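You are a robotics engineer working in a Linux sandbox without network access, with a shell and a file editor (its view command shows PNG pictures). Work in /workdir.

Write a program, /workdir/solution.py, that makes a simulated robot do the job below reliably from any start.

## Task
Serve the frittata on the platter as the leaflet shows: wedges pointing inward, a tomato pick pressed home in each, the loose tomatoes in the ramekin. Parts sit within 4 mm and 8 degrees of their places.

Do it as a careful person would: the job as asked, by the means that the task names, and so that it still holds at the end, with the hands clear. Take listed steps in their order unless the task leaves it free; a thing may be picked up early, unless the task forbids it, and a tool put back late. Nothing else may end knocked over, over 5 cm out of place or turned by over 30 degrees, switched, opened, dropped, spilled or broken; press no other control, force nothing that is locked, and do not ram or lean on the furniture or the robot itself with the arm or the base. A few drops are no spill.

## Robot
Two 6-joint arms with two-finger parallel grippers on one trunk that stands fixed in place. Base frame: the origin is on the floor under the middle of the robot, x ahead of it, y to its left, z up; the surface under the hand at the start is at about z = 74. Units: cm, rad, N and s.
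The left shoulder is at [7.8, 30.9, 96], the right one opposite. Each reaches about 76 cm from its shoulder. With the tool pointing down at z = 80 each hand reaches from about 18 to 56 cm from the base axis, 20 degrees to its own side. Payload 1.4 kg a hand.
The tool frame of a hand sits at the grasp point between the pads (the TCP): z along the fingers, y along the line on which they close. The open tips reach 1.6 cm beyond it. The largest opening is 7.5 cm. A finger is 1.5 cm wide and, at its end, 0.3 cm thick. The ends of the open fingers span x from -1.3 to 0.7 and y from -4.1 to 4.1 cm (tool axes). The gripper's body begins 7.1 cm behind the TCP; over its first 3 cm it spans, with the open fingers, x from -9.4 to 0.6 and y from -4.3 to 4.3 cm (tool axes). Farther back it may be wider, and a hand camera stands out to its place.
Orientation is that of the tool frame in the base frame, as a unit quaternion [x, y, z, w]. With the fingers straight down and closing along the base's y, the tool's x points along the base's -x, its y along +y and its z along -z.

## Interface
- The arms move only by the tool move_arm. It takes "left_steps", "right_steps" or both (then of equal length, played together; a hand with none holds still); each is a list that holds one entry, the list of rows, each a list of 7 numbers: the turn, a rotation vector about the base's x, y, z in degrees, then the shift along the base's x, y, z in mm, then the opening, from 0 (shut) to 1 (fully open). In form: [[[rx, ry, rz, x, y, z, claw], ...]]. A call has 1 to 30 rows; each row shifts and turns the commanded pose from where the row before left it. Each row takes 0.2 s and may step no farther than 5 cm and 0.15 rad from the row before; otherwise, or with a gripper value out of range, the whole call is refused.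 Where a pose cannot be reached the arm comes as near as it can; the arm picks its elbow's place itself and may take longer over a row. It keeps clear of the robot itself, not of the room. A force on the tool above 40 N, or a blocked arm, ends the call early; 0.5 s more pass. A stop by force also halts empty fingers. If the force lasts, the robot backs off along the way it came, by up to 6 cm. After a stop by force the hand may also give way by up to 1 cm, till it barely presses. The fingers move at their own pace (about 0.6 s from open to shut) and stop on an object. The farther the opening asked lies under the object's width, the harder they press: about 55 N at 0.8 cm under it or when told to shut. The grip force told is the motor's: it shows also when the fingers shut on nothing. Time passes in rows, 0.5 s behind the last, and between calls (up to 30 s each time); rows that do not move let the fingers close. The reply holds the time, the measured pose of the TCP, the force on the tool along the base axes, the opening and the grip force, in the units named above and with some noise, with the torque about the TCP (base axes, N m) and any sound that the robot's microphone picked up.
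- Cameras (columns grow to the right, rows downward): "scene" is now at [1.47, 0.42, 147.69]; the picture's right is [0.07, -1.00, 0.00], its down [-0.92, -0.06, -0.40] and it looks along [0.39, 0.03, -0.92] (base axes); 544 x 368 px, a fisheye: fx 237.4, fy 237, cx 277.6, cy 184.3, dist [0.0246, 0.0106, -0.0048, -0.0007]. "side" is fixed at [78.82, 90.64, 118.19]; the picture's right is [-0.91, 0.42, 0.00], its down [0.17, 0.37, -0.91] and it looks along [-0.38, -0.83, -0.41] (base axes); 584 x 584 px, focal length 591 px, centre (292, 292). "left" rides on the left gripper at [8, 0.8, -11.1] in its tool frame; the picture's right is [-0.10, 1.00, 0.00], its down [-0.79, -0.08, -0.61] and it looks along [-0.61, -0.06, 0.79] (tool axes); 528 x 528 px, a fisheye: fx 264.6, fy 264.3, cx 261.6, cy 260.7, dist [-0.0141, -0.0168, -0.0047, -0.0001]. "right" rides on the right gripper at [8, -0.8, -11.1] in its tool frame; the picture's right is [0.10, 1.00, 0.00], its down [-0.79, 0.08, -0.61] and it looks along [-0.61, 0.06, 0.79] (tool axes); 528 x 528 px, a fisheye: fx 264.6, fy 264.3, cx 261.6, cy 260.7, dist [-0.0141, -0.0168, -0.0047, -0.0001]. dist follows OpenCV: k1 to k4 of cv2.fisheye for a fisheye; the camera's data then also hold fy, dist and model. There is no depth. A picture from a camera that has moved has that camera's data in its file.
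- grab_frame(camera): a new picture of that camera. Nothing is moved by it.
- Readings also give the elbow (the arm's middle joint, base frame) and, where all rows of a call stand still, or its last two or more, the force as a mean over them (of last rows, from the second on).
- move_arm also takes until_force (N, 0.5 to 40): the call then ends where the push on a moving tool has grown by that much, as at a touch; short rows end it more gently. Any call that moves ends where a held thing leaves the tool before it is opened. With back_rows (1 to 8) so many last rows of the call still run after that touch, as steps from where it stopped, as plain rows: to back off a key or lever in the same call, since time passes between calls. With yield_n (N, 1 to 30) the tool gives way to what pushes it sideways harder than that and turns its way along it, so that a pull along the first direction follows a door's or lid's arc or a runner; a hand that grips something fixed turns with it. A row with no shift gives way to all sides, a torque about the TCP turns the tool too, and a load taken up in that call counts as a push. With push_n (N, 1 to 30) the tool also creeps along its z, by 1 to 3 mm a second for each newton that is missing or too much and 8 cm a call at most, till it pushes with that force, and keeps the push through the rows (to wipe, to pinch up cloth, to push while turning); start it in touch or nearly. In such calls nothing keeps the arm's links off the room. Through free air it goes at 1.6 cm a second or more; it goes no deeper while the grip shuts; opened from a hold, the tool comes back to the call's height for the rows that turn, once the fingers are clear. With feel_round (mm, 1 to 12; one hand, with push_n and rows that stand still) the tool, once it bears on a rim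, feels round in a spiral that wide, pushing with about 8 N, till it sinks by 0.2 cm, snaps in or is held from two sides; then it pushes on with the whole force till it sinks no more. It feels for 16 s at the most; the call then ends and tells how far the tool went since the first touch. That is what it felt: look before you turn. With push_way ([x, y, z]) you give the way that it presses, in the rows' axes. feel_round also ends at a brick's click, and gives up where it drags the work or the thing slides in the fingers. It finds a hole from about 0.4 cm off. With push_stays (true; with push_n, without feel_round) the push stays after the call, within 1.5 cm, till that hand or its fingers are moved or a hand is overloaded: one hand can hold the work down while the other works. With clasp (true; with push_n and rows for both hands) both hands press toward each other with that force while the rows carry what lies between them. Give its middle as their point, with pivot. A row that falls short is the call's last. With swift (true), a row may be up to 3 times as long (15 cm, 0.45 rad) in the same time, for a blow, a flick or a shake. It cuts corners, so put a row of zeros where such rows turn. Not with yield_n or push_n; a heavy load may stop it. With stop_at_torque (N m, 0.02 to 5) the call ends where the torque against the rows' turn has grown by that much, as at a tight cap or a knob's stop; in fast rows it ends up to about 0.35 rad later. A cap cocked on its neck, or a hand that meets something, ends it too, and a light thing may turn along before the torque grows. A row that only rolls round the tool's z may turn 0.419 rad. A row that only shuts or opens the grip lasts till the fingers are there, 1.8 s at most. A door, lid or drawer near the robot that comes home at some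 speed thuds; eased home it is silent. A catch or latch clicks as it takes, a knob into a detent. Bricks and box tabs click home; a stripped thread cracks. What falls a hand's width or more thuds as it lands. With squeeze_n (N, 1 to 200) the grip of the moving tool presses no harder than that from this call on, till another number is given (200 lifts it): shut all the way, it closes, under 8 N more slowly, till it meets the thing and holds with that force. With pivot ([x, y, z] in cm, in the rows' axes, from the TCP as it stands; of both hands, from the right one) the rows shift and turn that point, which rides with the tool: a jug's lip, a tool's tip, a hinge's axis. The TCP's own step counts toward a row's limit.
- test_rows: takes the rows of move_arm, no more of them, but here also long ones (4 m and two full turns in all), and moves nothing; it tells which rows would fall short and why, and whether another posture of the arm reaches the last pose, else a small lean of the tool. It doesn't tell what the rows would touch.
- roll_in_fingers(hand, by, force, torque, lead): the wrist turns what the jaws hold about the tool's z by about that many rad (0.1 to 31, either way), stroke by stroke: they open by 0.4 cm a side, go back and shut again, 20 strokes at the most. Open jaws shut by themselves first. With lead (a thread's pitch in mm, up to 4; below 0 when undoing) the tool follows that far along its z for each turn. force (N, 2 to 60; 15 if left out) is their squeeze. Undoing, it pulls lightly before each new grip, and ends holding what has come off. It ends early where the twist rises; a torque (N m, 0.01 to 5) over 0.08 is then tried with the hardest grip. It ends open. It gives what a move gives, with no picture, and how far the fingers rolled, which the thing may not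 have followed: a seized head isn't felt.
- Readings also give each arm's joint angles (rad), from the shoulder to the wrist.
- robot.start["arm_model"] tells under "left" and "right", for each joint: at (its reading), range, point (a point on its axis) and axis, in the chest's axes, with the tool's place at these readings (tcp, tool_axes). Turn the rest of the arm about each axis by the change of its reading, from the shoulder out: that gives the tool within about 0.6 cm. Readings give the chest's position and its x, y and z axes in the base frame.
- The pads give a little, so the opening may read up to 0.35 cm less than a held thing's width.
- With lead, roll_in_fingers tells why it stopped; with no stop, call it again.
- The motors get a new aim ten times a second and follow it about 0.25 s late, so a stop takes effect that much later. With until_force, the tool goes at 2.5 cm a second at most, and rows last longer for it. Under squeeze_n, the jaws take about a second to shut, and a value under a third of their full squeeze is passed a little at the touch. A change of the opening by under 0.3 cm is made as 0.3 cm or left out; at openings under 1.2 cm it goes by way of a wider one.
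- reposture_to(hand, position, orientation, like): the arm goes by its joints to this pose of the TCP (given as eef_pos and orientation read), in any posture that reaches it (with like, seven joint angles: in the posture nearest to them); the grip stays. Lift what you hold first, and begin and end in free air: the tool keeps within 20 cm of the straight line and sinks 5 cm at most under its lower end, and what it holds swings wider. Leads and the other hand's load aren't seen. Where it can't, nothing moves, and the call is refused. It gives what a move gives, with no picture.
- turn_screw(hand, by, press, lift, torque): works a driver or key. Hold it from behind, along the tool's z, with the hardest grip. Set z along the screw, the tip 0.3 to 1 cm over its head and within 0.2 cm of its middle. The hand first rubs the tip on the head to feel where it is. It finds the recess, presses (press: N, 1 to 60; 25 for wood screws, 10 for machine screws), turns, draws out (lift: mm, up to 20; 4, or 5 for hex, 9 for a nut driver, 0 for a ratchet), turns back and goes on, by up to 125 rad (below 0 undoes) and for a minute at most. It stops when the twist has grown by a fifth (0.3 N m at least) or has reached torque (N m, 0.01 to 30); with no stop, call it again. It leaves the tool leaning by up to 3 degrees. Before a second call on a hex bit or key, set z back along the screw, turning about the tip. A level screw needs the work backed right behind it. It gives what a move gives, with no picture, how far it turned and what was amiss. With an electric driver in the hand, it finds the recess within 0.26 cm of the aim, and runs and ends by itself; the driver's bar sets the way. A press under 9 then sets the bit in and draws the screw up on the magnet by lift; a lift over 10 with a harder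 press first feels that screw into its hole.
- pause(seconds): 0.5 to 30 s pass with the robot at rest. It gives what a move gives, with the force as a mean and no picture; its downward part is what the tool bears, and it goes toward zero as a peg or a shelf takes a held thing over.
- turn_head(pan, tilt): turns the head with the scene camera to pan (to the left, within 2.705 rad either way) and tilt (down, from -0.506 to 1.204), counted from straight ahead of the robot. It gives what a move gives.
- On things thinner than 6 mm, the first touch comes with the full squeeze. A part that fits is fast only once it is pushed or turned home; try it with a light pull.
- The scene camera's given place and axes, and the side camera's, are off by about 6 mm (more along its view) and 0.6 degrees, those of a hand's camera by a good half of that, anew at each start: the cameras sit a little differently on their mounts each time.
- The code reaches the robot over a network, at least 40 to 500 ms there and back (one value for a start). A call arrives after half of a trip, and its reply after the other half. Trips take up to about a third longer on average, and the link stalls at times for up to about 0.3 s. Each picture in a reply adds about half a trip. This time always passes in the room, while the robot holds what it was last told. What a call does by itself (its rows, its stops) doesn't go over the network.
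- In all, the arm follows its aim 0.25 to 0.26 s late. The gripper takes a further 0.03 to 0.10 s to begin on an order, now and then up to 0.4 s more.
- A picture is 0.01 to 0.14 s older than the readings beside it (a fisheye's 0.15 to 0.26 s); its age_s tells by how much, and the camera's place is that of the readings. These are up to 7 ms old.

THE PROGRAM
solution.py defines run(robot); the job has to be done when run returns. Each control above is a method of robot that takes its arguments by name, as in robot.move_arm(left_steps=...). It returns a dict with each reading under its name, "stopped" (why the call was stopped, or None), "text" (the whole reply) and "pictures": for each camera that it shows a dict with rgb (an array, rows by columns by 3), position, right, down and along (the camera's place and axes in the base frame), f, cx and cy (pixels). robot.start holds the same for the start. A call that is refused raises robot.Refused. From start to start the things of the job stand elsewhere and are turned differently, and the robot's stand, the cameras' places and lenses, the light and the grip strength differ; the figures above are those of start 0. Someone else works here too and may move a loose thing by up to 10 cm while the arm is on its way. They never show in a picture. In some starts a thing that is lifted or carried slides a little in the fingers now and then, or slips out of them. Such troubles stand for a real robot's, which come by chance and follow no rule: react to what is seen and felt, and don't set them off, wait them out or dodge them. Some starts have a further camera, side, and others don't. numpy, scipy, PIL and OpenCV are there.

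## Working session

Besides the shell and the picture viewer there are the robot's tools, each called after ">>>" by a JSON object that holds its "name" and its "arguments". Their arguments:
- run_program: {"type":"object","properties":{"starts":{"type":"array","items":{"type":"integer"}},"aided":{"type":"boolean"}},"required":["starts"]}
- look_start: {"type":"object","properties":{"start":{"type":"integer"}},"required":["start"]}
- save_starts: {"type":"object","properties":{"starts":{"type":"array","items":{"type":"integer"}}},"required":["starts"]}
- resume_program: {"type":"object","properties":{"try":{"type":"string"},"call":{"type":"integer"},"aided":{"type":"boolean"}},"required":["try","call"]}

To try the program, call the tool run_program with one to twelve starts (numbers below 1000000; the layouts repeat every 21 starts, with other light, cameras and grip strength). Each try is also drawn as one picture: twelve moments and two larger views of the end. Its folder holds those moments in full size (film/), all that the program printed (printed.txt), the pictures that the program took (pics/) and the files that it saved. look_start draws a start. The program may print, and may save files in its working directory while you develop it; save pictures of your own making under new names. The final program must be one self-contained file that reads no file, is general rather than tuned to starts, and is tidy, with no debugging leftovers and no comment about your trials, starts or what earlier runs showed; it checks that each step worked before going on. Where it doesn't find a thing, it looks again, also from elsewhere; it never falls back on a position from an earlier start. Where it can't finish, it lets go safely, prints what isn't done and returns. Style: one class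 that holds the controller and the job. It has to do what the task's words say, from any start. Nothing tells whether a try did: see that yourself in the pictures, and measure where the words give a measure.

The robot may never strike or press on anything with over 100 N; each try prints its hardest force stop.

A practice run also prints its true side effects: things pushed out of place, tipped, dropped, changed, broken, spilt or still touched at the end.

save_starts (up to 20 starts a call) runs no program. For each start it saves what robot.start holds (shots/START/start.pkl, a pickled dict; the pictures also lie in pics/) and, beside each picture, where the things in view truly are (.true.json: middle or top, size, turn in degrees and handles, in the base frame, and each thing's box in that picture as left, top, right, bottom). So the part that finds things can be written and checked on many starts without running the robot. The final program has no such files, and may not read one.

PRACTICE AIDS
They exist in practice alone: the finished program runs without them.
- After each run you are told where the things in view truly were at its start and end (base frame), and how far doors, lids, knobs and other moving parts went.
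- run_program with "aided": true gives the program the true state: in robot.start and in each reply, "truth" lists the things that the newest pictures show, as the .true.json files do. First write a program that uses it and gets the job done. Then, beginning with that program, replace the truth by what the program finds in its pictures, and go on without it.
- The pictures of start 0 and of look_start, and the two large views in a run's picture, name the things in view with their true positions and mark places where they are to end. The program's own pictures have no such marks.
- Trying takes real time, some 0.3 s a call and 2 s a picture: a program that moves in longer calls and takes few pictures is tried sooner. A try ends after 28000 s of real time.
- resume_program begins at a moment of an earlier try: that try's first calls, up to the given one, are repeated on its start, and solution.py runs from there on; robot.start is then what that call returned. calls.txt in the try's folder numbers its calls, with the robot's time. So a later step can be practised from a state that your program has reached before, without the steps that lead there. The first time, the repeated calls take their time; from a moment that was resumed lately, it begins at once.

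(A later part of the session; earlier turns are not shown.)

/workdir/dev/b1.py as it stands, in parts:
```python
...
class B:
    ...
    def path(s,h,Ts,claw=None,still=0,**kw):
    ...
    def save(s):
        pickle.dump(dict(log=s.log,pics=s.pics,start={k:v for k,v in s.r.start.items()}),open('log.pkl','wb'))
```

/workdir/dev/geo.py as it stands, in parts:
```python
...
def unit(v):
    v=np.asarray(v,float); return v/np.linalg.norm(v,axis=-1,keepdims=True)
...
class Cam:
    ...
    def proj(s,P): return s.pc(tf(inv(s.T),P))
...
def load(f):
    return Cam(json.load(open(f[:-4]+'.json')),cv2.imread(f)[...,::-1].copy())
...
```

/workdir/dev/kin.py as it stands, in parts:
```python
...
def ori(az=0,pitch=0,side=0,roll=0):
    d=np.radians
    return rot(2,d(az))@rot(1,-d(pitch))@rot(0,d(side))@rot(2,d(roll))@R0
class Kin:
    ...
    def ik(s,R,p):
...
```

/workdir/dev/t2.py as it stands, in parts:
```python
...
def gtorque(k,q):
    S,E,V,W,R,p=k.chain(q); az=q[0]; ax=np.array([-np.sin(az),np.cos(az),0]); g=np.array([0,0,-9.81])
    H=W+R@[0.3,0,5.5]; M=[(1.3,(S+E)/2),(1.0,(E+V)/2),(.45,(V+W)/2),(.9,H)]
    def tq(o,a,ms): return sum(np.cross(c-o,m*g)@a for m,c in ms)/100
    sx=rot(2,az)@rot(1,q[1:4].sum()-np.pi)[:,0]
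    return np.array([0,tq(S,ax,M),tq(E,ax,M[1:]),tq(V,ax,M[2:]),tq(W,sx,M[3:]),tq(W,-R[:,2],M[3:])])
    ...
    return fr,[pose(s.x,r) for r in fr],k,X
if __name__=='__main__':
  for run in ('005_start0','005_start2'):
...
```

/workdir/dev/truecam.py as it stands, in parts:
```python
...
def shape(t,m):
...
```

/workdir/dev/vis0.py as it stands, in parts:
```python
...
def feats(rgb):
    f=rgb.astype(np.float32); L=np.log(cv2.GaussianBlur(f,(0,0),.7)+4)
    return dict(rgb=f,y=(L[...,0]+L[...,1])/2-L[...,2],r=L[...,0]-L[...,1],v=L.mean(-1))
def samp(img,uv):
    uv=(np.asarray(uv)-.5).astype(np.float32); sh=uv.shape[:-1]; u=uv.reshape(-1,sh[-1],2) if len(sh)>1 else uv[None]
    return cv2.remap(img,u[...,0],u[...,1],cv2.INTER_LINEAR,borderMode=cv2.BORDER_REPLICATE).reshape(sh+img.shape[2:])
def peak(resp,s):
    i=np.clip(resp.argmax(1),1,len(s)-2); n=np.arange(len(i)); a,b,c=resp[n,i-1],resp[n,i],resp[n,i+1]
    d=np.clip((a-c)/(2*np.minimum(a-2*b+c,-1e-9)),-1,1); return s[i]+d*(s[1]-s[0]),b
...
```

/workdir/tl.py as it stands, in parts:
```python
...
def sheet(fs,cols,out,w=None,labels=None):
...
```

View /workdir/v/a.png

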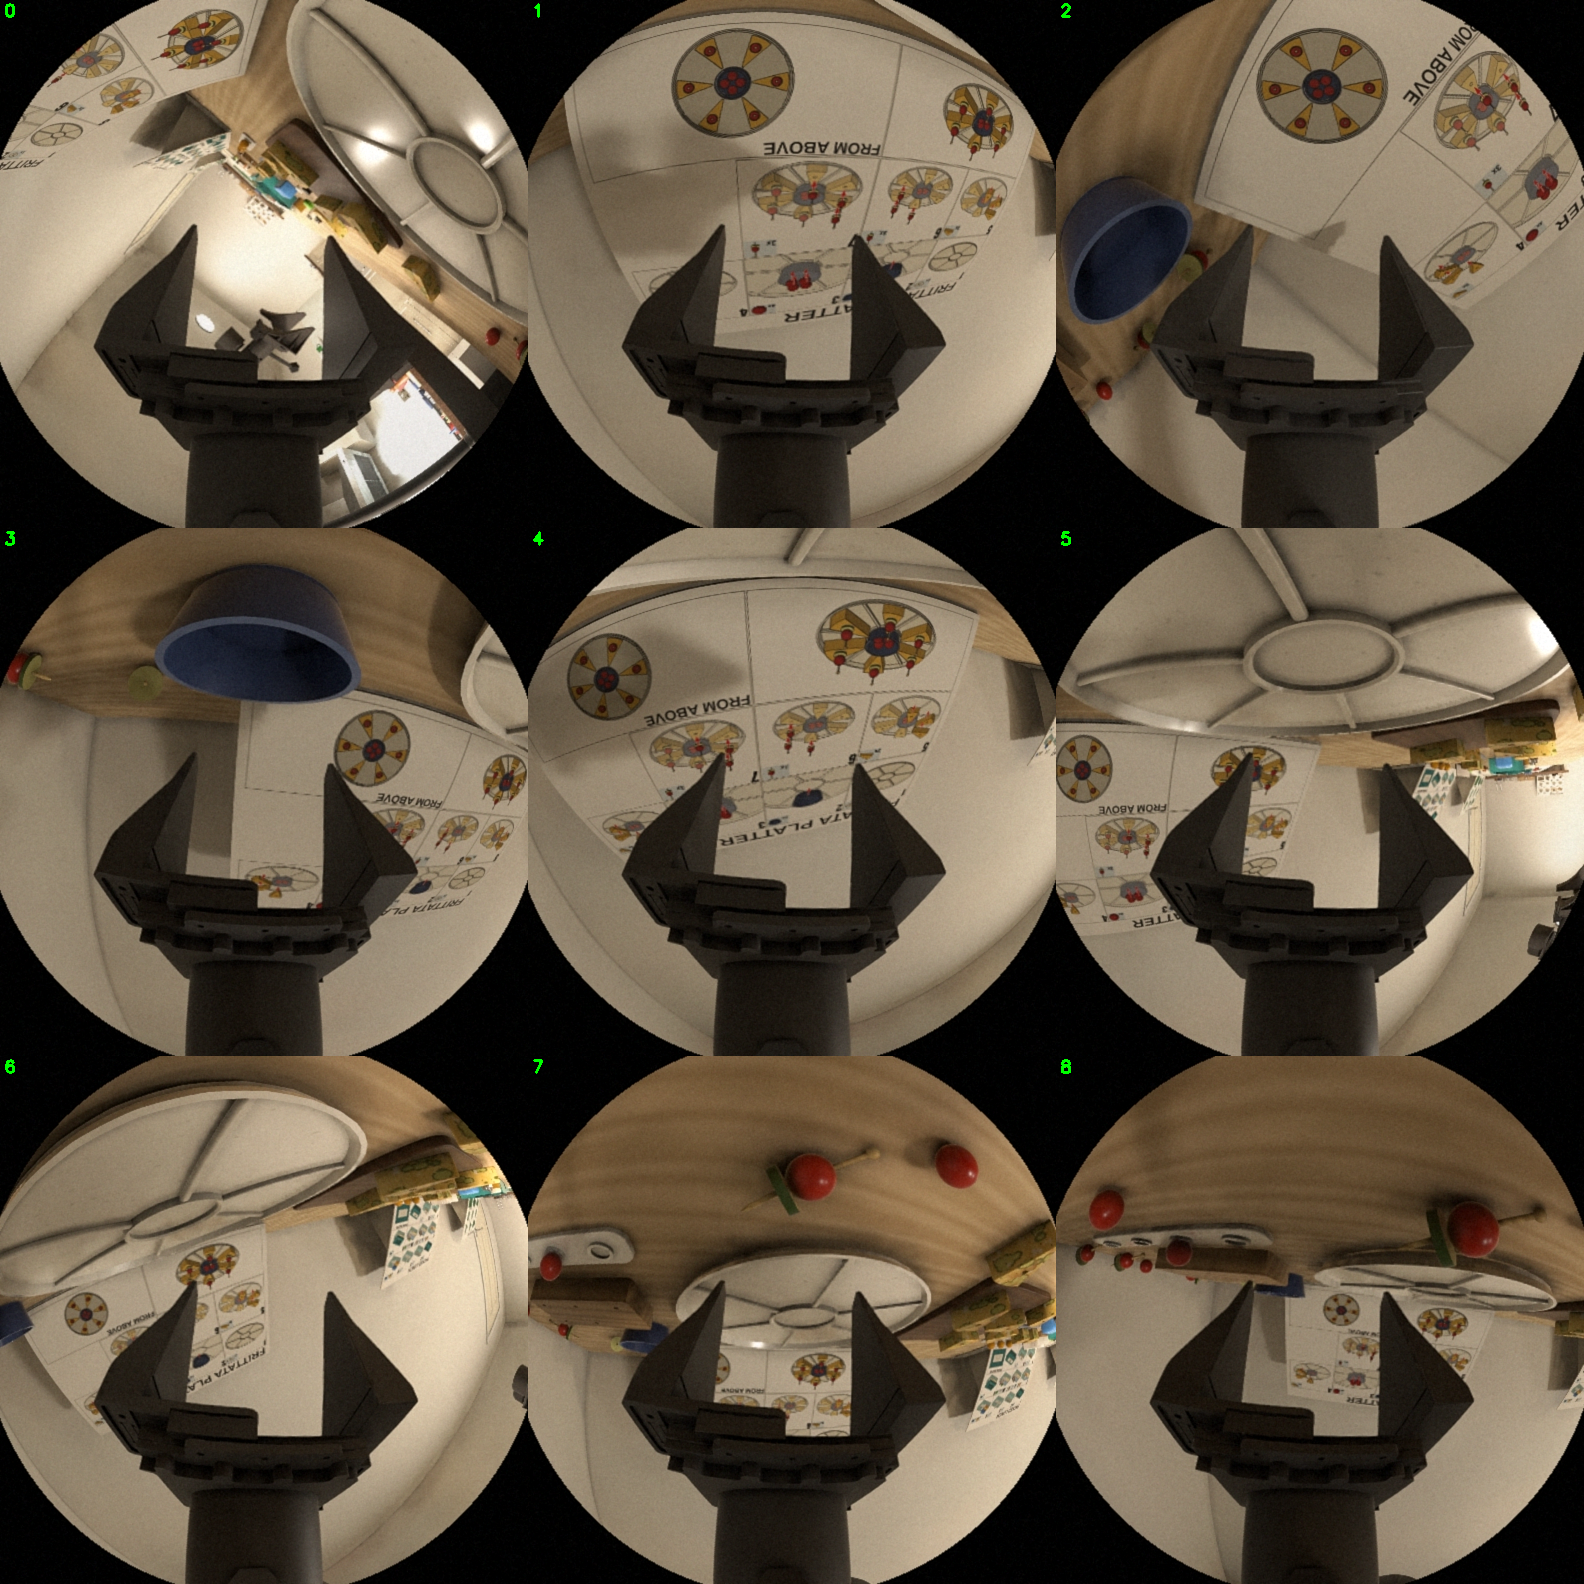

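View /workdir/v/b.png

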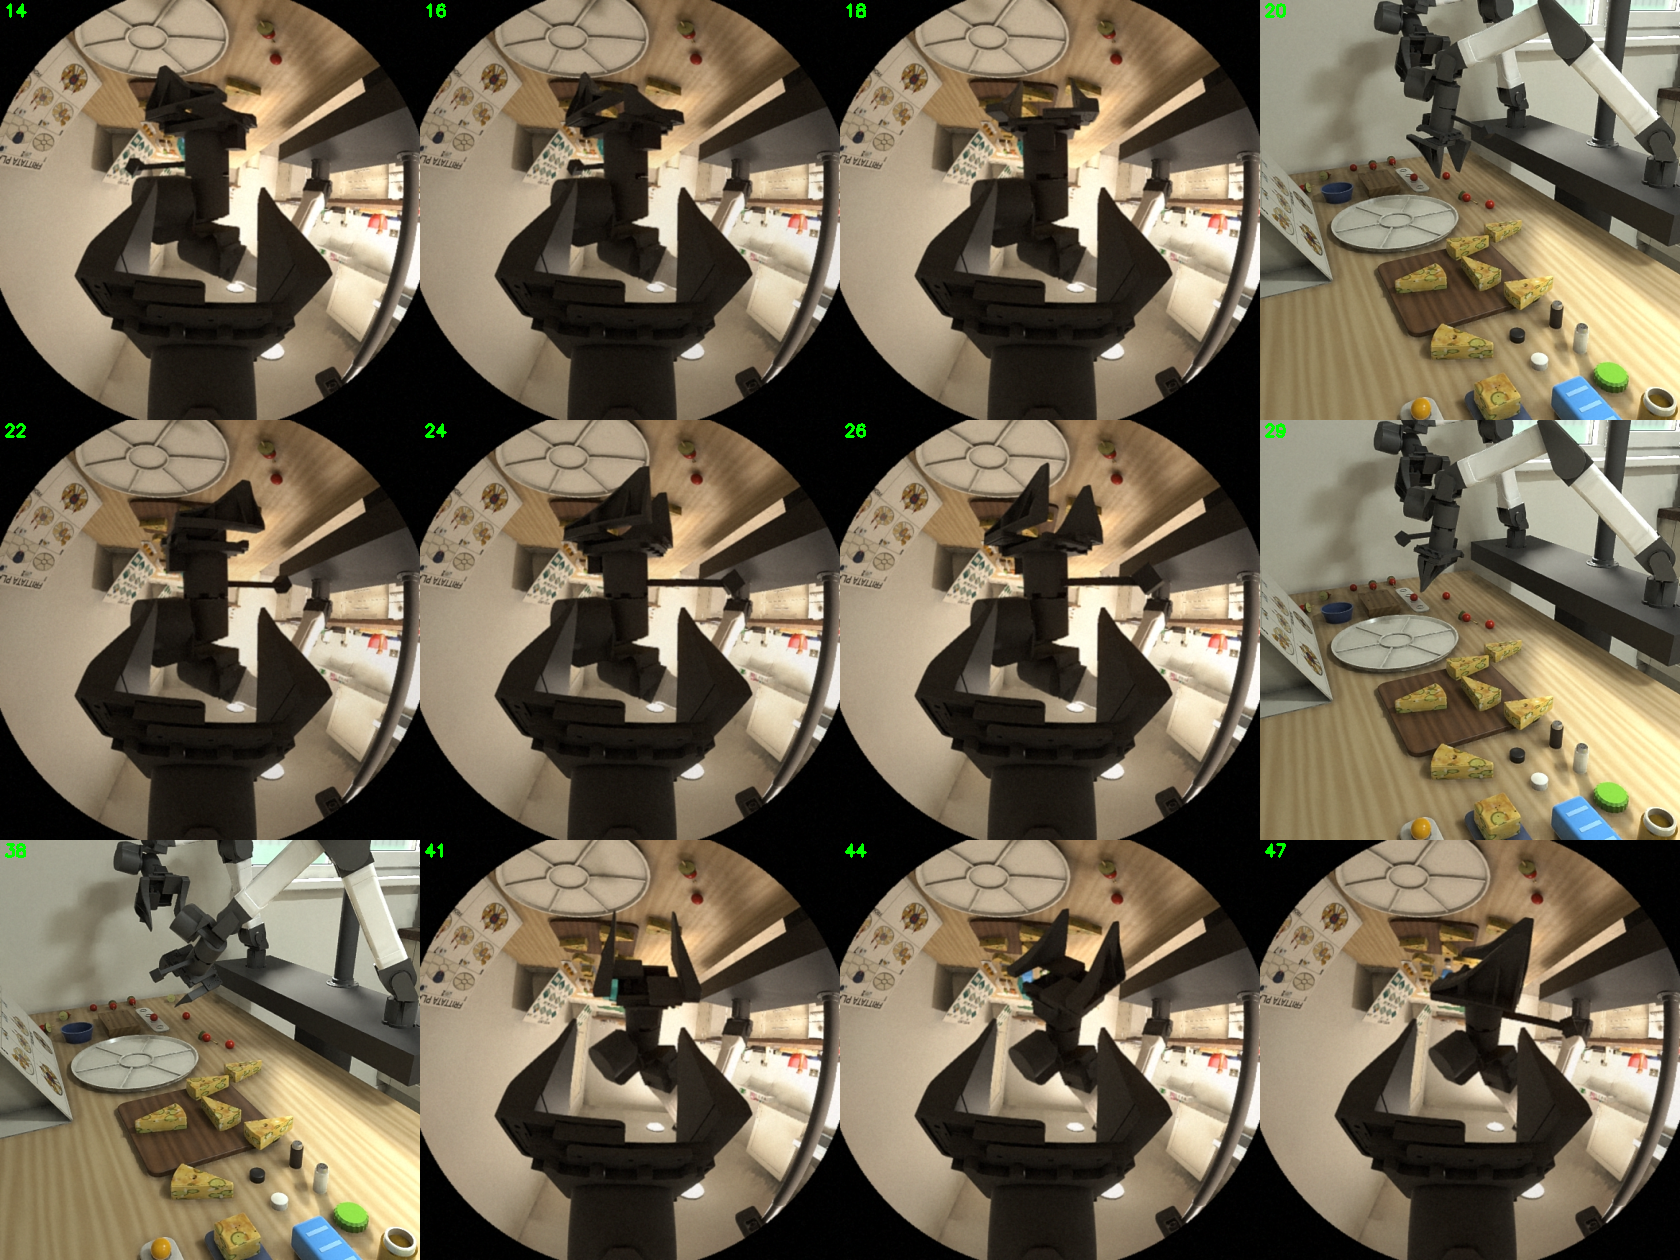

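```bash
cd /workdir/dev; cat > t3.py <<'E'
from t2 import *
import t2
def model(run,h):
    out,start=pickle.load(open('cal_%s.pkl'%run,'rb')); k=Kin(start,h)
    fr=[r for r in out if r['h']==h and r['n']>55 and r['rms']<.15 and r['te']<1.5]
    X=[inv(T4(Rot.from_quat(r['read'][h+'_orientation']).as_matrix(),r['read'][h+'_eef_pos']))@Cam(r['pic']).T for r in fr]
    X=T4(Rot.from_matrix([x[:3,:3] for x in X]).mean().as_matrix(),np.mean([x[:3,3] for x in X],0))
    for r in fr:
        r['cam']=Cam(r['pic']); T=r['cam'].T@inv(X); r['q']=k.ik(T[:3,:3],T[:3,3])[0]; r['dir']=np.sign(r['qc']-r['q']); r['tau']=gtorque(k,r['q'])
    sd=np.r_[[.03]*6,[.003]*3,[.002]*3,[.003,.003,.003,.01,.01,.01],[.003]*6]
    def res(x):
        o=[]
        for r in fr:
            Ti=inv(toolpose(k,x,r['q'],r['dir'],r['tau'])@X@T4(rv(x[6:9]),x[9:12]*100)); c=r['cam']
            o.append(np.sum((c.pc(tf(Ti,r['P'][::4]))-r['tg'][::4])*r['nrm'][::4],1)); o+=[c.pc(tf(Ti,p[0]))-p[1] for p in r['pairs']]
        return np.concatenate(o+[x/sd*2])
    x=least_squares(res,np.zeros(24),loss='soft_l1',x_scale=.01).x
    return k,x,X@T4(rv(x[6:9]),x[9:12]*100)
def toolpose(k,x,q,dr,tau=None):
    return k.fk(q+x[:6]+x[12:18]*(gtorque(k,q) if tau is None else tau)+x[18:24]*dr)
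if __name__=='__main__':
    M={h:model('005_start0',h) for h in('left','right')}
    for h in M: print(M[h][1]*1000,M[h][2][:3,3])
    pickle.dump(M,open('M0.pkl','wb'))
E
python3 t3.py
cat > t4.py <<'E'
from t3 import *
import sys; sys.path.insert(0,'..'); from tl import sheet
M=pickle.load(open('M0.pkl','rb')); D=pickle.load(open('../runs/006_start0/log.pkl','rb'))['pics']
def cam(i):
    d=D[i]; c=Cam(d['pic']); k,x,X=M[d['cam']]; c.T=toolpose(k,x,d['q'],np.sign(d['qc']-d['q']))@X; return c
def grid(c,O,ex,ey,xr,yr,res,lines=1):
    U,V=np.meshgrid(np.arange(*xr,res),np.arange(*yr,res)); im=cv2.remap(c.rgb[...,::-1].copy(),*[(a-.5).astype(np.float32) for a in np.moveaxis(c.proj(O+U[...,None]*ex+V[...,None]*ey),-1,0)],cv2.INTER_CUBIC)
    im=np.clip(255*(im/255.)**.6,0,255).astype(np.uint8)
    if lines:
        o=im.copy()
        for u in np.arange(np.ceil(xr[0]),xr[1],lines): p=int(round((u-xr[0])/res)); o[:,p]=(255,255,0); cv2.putText(im,'%g'%u,(p+2,12),0,.4,(255,0,0),1)
        for v in np.arange(np.ceil(yr[0]),yr[1],lines): p=int(round((v-yr[0])/res)); o[p]=(255,255,0); cv2.putText(im,'%g'%v,(2,p-2),0,.4,(255,0,0),1)
        im=cv2.addWeighted(im,.7,o,.3,0)
    return im
if __name__=='__main__':
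    ims=[]
    for i,(c0,r0) in ((1,((205,83),58)),(2,((265,86),60))):
        c=cam(i); F=feats(c.rgb); a=np.linspace(0,2*np.pi,90,endpoint=False); n=np.c_[np.cos(a),np.sin(a)]; uv=np.array(c0)+n*r0
        s=np.arange(-8,12,.25); pr=samp(F['v'],uv[:,None]+s[None,:,None]*n[:,None]); resp=np.zeros_like(pr); resp[:,2:-2]=(pr[:,4:]-pr[:,:-4])*(np.roll(pr,-12,1)[:,2:-2]>np.median(pr[:,-1])-.15)
        rays=c.ray(uv+peak(resp,s)[0][:,None]*n); p=c.T[:3,3]
        def fr(x):
            R=rv([0,x[0],0])@rv([0,0,x[1]]); return R[:,0],R[:,1],R[:,2]
        def res(x):
            nn,_,_=fr(x); O=p+unit(np.r_[1,x[2:4]])*15; P=p+rays*(((O-p)@nn)/(rays@nn))[:,None]; return np.linalg.norm(P-O,axis=1)/x[4]-1
        m=rays.mean(0); r=least_squares(res,[.55,0,m[1]/m[0],m[2]/m[0],3],loss='cauchy',f_scale=.005); x=r.x; print(x,np.median(np.abs(r.fun)))
        nn,ey,ez=fr(x); O=p+unit(np.r_[1,x[2:4]])*15
        ims.append(grid(c,O,-ey*x[4]/14.7,-ez*x[4]/14.7,(-16,16),(-16,16),.04,1)); np.save('leaf%d.npy'%i,grid(c,O,-ey*x[4]/14.7,-ez*x[4]/14.7,(-16,16),(-16,16),.04,0))
    sheet(ims,2,'../v/a.png')
    ims=[]
    yaw=np.radians(122); 
    for i in (7,8):
        c=cam(i); ax=np.array([np.sin(yaw),-np.cos(yaw),0])*np.sin(np.radians(105))+[0,0,np.cos(np.radians(105))]; O=np.array([36,-4.1,75.2]); e=unit(np.cross(ax,O-c.T[:3,3]))
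        ims.append(grid(c,O,ax,e,(-5,5),(-2.2,2.2),.0125,1))
    sheet(ims,2,'../v/b.png')
E
python3 t4.py
```

```text
[ -1.6  -38.49  33.06 -31.01   2.53  27.57  -0.3   -1.72  -2.35   0.81   0.89  -1.11  -0.     2.18  -1.19   4.49  12.45  -2.19  -2.69  -0.11  -0.28  -0.21  -2.25  -0.41] [  8.01   0.85 -11.24]
[  2.91 -37.51  31.63 -43.61   5.01  -1.41  -2.32  -0.43  -0.29  -0.03   0.17  -2.43  -0.     2.01   0.37   5.86  -2.59  -0.86  -2.08  -1.06  -0.68  -0.27  -3.74  -2.99] [  8.18  -0.85 -11.3 ]
[ 0.7   0.14 -0.01 -0.46  3.28] 0.00865722505703792
[ 0.55 -0.01 -0.2  -0.5   3.55] 0.00224576387508435
```

View /workdir/v/a.png

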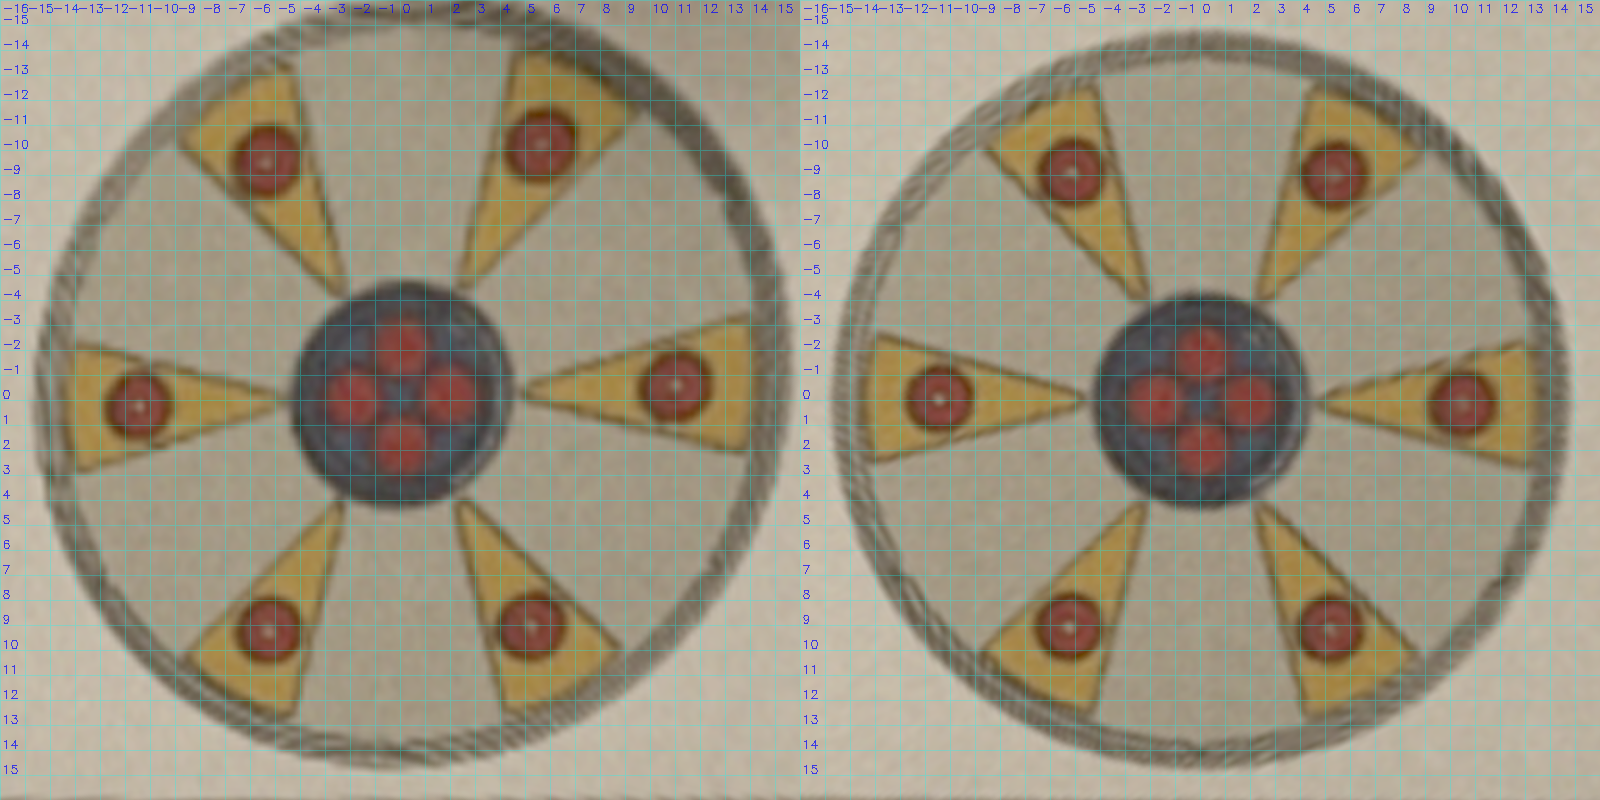

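View /workdir/v/b.png

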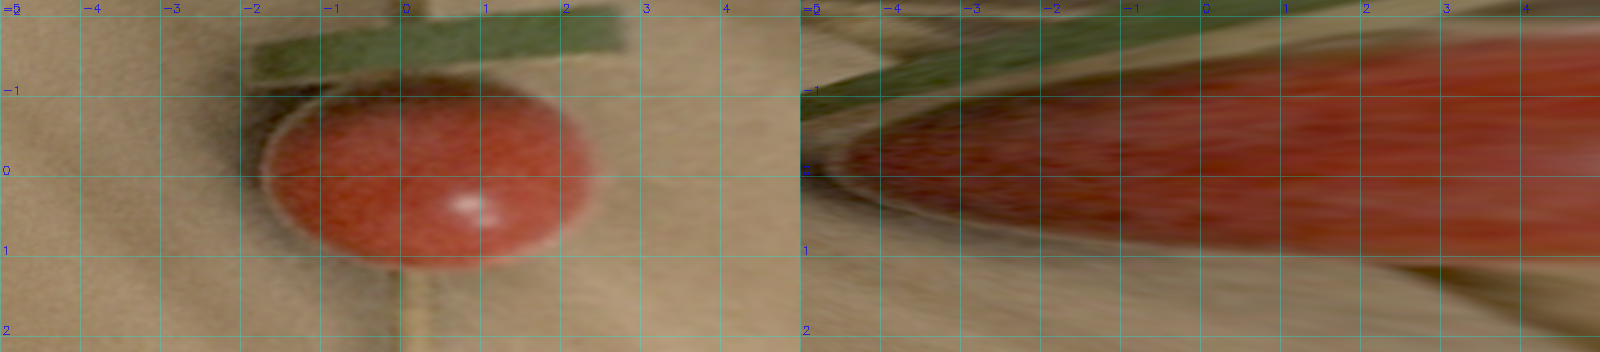

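```bash
cd /workdir/dev; cat > t5.py <<'E'
from t4 import *
im=np.load('leaf2.npy')[...,::-1].astype(np.float32); L=np.log(im+4); y=(L[...,0]+L[...,1])/2-L[...,2]; r=L[...,0]-L[...,1]
red=(r>.4).astype(np.uint8); n,lab,st,ce=cv2.connectedComponentsWithStats(cv2.morphologyEx(red,cv2.MORPH_CLOSE,np.ones((15,15))))
C=np.array([ce[i] for i in range(1,n) if st[i,4]>500 and np.linalg.norm(ce[i]-400)>150])*.04-16; c0=C.mean(0); print(c0,np.linalg.norm(C-c0,axis=1),np.degrees(np.arctan2(*(C-c0).T[::-1])))
for c in C:
    d=unit(c-c0); s=np.arange(3,16,.02); e=d[::-1]*[1,-1]
    p=samp(y,(c0+s[:,None]*d+16)/.04+.5); v=samp(L.mean(-1),(c0+s[:,None]*d+16)/.04+.5); yy=s[(p>.45)]
    W=[]
    for rr in (7,8,12.3):
        t=np.arange(-4,4,.02); p2=samp(y,(c0+rr*d+t[:,None]*e+16)/.04+.5); W.append(np.ptp(t[p2>.45]))
    g=np.gradient(cv2.GaussianBlur(v[None],(0,0),3)[0]); print('yellow',yy.min().round(2),yy.max().round(2),'outer',s[(s>14.3)][g[s>14.3].argmax()].round(2),'ram',s[s<4.6][g[s<4.6].argmax()].round(2),np.round(W,2))
ims=[]
for i in (7,8):
    c=cam(i); yaw=np.radians(122); ax=np.array([np.cos(yaw),np.sin(yaw),0])*np.sin(np.radians(105))+[0,0,np.cos(np.radians(105))]; O=np.array([36,-4.1,75.2]); e=unit(np.cross(ax,O-c.T[:3,3]))
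    ims.append(grid(c,O,ax,e,(-5,5),(-2.2,2.2),.0125,1))
c=cam(3); O=np.array([66.4,-20.9,74]); e=unit(np.cross([0,0,1],O-c.T[:3,3])); ims.append(grid(c,O,e,np.array([0,0,-1.]),(-5,5),(-5,2),.0125,1))
c=cam(5); ims.append(grid(c,np.array([56.5,1,74.5]),np.array([0,-1.,0]),np.array([-1.,0,0]),(-5,15),(-6,8),.025,1))
sheet(ims,2,'../v/a.png')
# carve
k,x,X=M['left']; kr,xr,Xr=M['right']
g=np.stack(np.meshgrid(np.arange(-12,13,.1),np.arange(-8,8,.1),np.arange(-17,3,.1),indexing='ij'),-1).astype(np.float32); out=[]
for rng_ in ([i for i in list(range(14,28))+list(range(37,51))],list(range(28,37))):
    cnt=np.zeros(g.shape[:3],np.uint8)
    for i in rng_:
        if D[i]['cam']!='right': continue
        c=cam(i); R=D[i]['read']; P=T4(Rot.from_quat(R['left_orientation']).as_matrix(),R['left_eef_pos']); q=k.ik(P[:3,:3],P[:3,3])[0]
        T=toolpose(k,x,q,np.zeros(6)); F=feats(c.rgb); bright=((F['rgb'].mean(-1)>48)&((F['y']>.38)|(F['rgb'].mean(-1)>110))).astype(np.uint8)
        uv=np.int32(c.pc(tf(inv(c.T)@T,g))).clip(0,527); cnt+=bright[uv[...,1],uv[...,0]]
    occ=cnt<(2 if len(rng_)>10 else 1)
    for a,nm in ((1,'xz'),(0,'yz')):
        im=cv2.cvtColor((255-np.clip(occ.sum(a)*6+occ.any(a)*60,0,255)).astype(np.uint8).T,cv2.COLOR_GRAY2BGR); im=cv2.resize(im,None,fx=3,fy=3,interpolation=0); u0=-12 if a==1 else -8
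        for u in range(u0,13): im[:,min((u-u0)*30,im.shape[1]-1)]=(255,160,0); cv2.putText(im,str(u),((u-u0)*30+1,10),0,.35,(0,0,255))
        for v in range(-17,3): im[(v+17)*30]=(255,160,0); cv2.putText(im,str(v),(1,(v+17)*30-1),0,.35,(0,0,255))
        out.append(im)
    np.save('occ%d.npy'%len(rng_),occ)
sheet(out,2,'../v/b.png')
E
python3 t5.py
```

```text
[0.06 0.03] [10.5  10.48 10.46 10.47 10.47 10.47] [-119.64  -59.61 -179.51    0.61  120.36   60.44]
yellow 5.52 13.66 outer 14.78 ram 4.14 [1.7  2.3  4.68]
yellow 5.34 13.54 outer 14.66 ram 4.22 [1.66 2.26 4.68]
yellow 5.44 13.58 outer 14.8 ram 4.26 [1.72 2.28 4.76]
yellow 5.28 13.4 outer 14.7 ram 3.66 [1.7  2.28 4.68]
yellow 5.2 13.48 outer 14.72 ram 4.3 [1.66 2.22 4.6 ]
yellow 5.6 13.5 outer 14.8 ram 4.32 [1.8  2.38 4.8 ]
```

View /workdir/v/a.png

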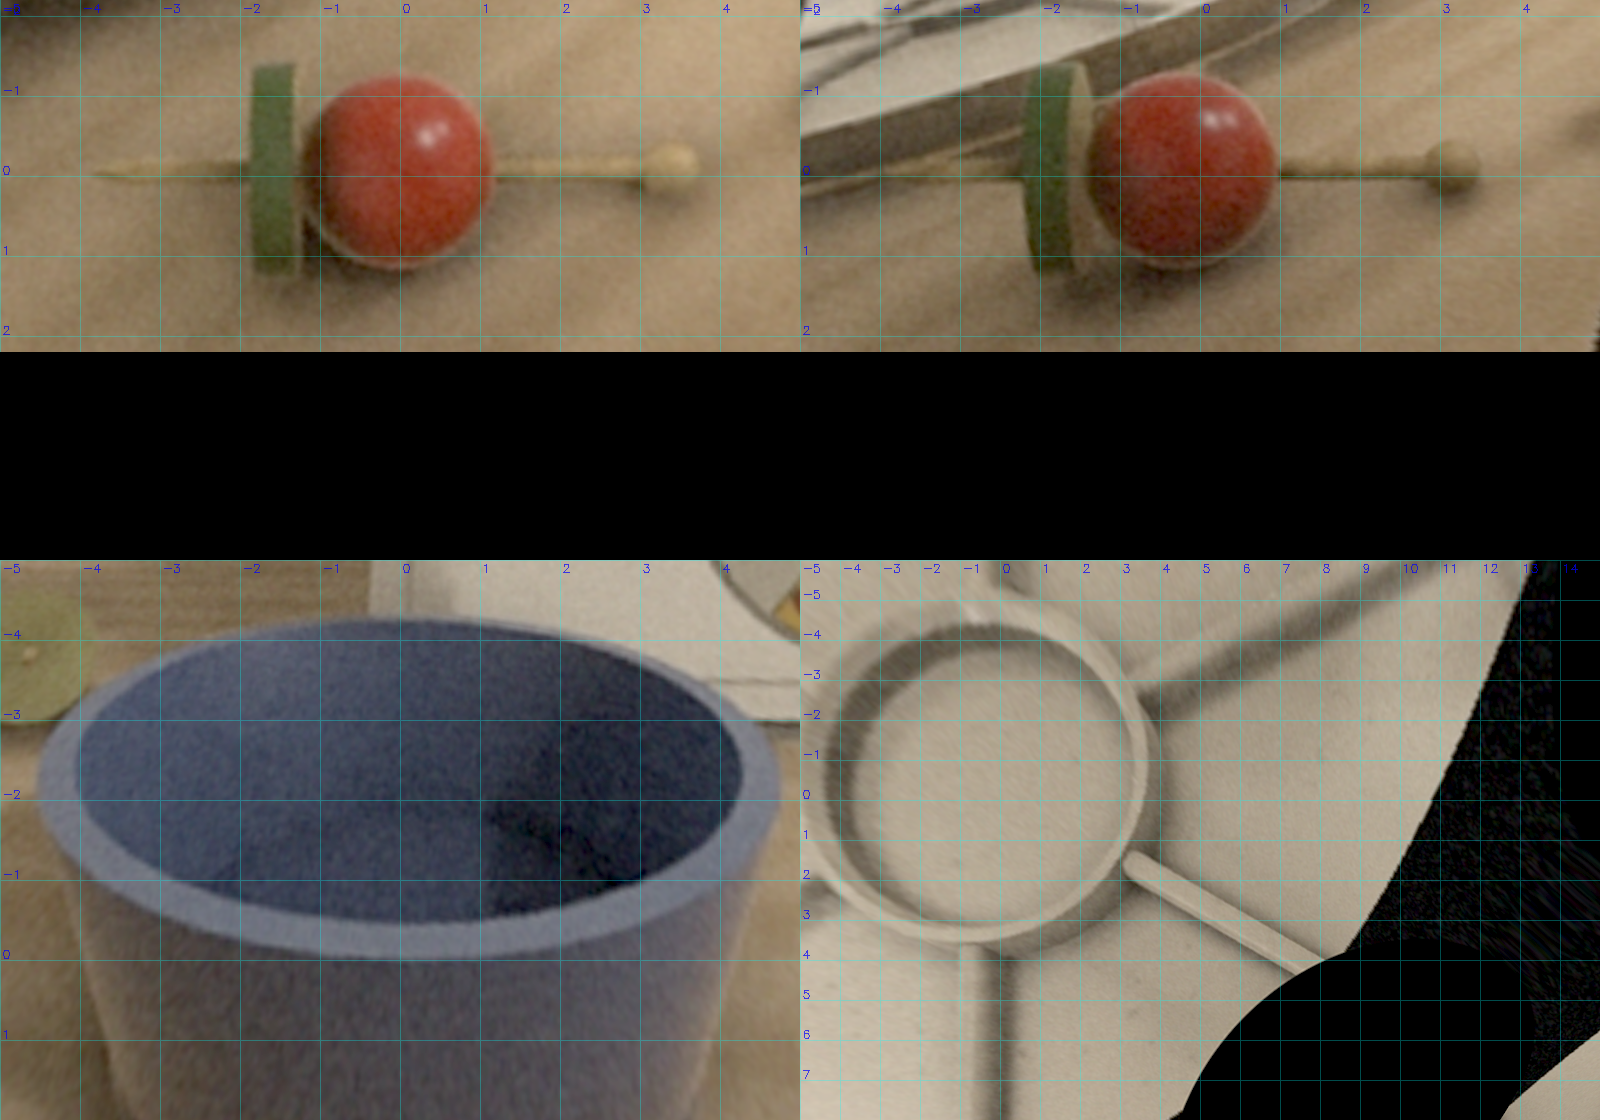

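View /workdir/v/b.png

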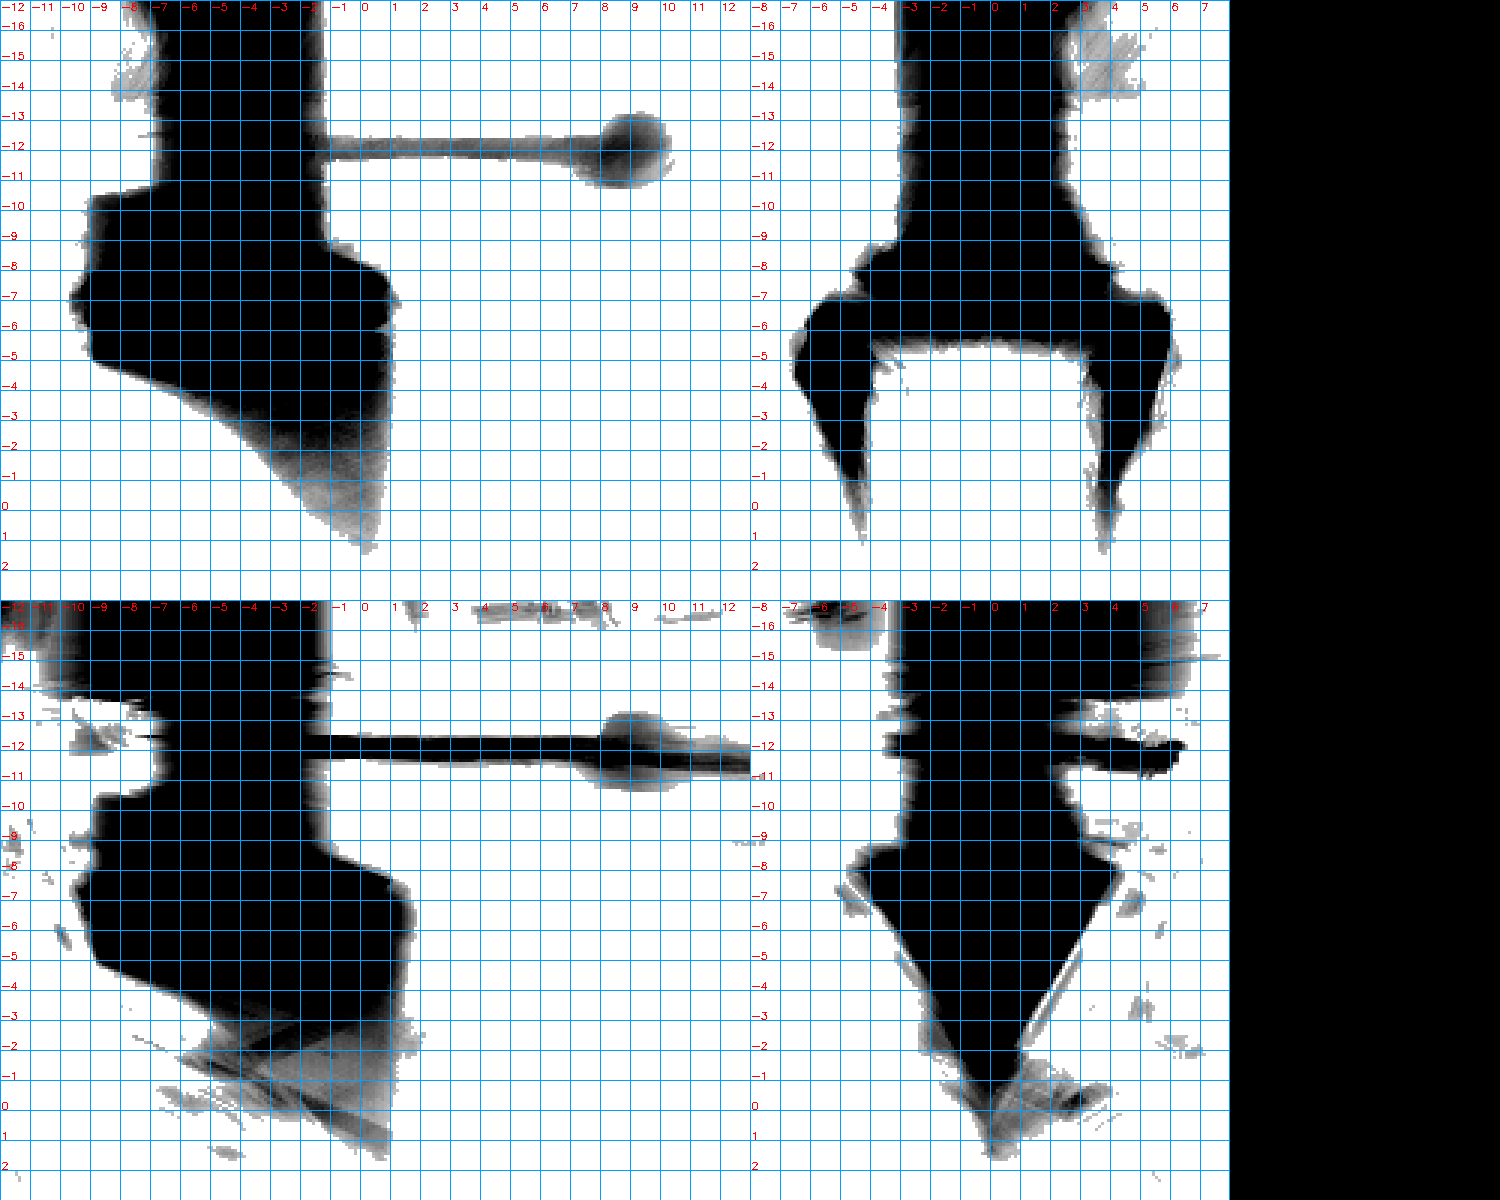

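```bash
cd /workdir/dev; cat > t6.py <<'E'
from kin import *
d=pickle.load(open('../shots/0/start.pkl','rb')); K={h:Kin(d,h) for h in('left','right')}
def rng(v): return '%3d..%3d'%(min(v),max(v)) if len(v) else '   --   '
for y0 in (-9,-4,1,6):
    print('y0',y0)
    for psi in (30,-30,90,-90,150,-150):
        s='  slot %4d '%psi
        e=np.array([np.cos(np.radians(psi)),np.sin(np.radians(psi)),0]); apex=np.array([56.5,y0,75.0])+10.5*e
        for h in K:
            for nm,az in (('camTip',psi),('camBack',psi+180)):
                ok=[]
                for th in range(-30,52,2):
                    R=ori(az,th); p=apex-R@[.3,0,1.6]; q,m,l=K[h].ik(R,p); q2,m2,l2=K[h].ik(R,p+[0,0,4])
                    if min(m,m2)>.4 and min(l,l2)>.05: ok.append(th)
                s+=' | %s %s %s'%(h[0],nm,rng(ok))
        for h in K:
            ok=[]
            for b in range(0,66,2):
                for az in range(-180,180,5):
                    R=ori(az,b); p=apex+[0,0,4.5]; q,m,l=K[h].ik(R,p); q2,m2,l2=K[h].ik(R,p+[0,0,4])
                    if min(m,m2)>.4 and min(l,l2)>.05: ok.append(b)
            s+=' || pick %s %s'%(h[0],rng(ok))
        print(s)
E
python3 t6.py
```

```text
y0 -9
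  slot   30  | l camTip    --    | l camBack    --    | r camTip  40.. 50 | r camBack    --    || pick l  52.. 64 || pick r  42.. 64
  slot  -30  | l camTip    --    | l camBack    --    | r camTip  40.. 50 | r camBack    --    || pick l    --    || pick r  34.. 64
  slot   90  | l camTip -30..-20 | l camBack  38.. 50 | r camTip  44.. 50 | r camBack -30..-26 || pick l  26.. 64 || pick r  30.. 64
  slot  -90  | l camTip    --    | l camBack    --    | r camTip -30.. 18 | r camBack   4.. 50 || pick l  58.. 64 || pick r   0.. 64
  slot  150  | l camTip    --    | l camBack  14.. 50 | r camTip -30..  6 | r camBack  -4.. 50 || pick l   0.. 64 || pick r   0.. 64
  slot -150  | l camTip    --    | l camBack    --    | r camTip    --    | r camBack  -8.. 50 || pick l  32.. 64 || pick r   0.. 64
y0 -4
  slot   30  | l camTip    --    | l camBack    --    | r camTip  44.. 50 | r camBack    --    || pick l  46.. 64 || pick r  48.. 64
  slot  -30  | l camTip    --    | l camBack    --    | r camTip  50.. 50 | r camBack    --    || pick l  60.. 64 || pick r  38.. 64
  slot   90  | l camTip -30..-10 | l camBack  30.. 50 | r camTip    --    | r camBack    --    || pick l  20.. 64 || pick r  36.. 64
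  slot  -90  | l camTip    --    | l camBack    --    | r camTip -30..  6 | r camBack  14.. 50 || pick l  48.. 64 || pick r   0.. 64
  slot  150  | l camTip    --    | l camBack   6.. 50 | r camTip -30.. 12 | r camBack   8.. 50 || pick l   0.. 64 || pick r   0.. 64
  slot -150  | l camTip    --    | l camBack    --    | r camTip    --    | r camBack  -2.. 50 || pick l  24.. 64 || pick r   0.. 64
y0 1
  slot   30  | l camTip    --    | l camBack    --    | r camTip    --    | r camBack    --    || pick l  40.. 64 || pick r  54.. 64
  slot  -30  | l camTip  48.. 50 | l camBack    --    | r camTip    --    | r camBack    --    || pick l  52.. 64 || pick r  42.. 64
  slot   90  | l camTip -30..  0 | l camBack  20.. 50 | r camTip    --    | r camBack    --    || pick l  16.. 64 || pick r  44.. 64
  slot  -90  | l camTip    --    | l camBack    --    | r camTip -30.. -4 | r camBack  24.. 50 || pick l  40.. 64 || pick r  18.. 64
  slot  150  | l camTip    --    | l camBack   0.. 50 | r camTip -30..-12 | r camBack  32.. 50 || pick l   0.. 64 || pick r  18.. 64
  slot -150  | l camTip -30..  0 | l camBack  20.. 50 | r camTip    --    | r camBack   4.. 50 || pick l  16.. 64 || pick r   0.. 64
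y0 6
  slot   30  | l camTip  46.. 50 | l camBack    --    | r camTip    --    | r camBack    --    || pick l  36.. 64 || pick r  64.. 64
  slot  -30  | l camTip  42.. 50 | l camBack    --    | r camTip    --    | r camBack    --    || pick l  46.. 64 || pick r  48.. 64
  slot   90  | l camTip -30.. 10 | l camBack  10.. 50 | r camTip    --    | r camBack    --    || pick l   0.. 64 || pick r  52.. 64
  slot  -90  | l camTip  48.. 50 | l camBack    --    | r camTip -30..-14 | r camBack  34.. 50 || pick l  32.. 64 || pick r  22.. 64
  slot  150  | l camTip    --    | l camBack  -4.. 50 | r camTip    --    | r camBack    --    || pick l   0.. 64 || pick r  26.. 64
  slot -150  | l camTip -30.. 12 | l camBack   2.. 50 | r camTip    --    | r camBack  10.. 50 || pick l   0.. 64 || pick r   0.. 64
```

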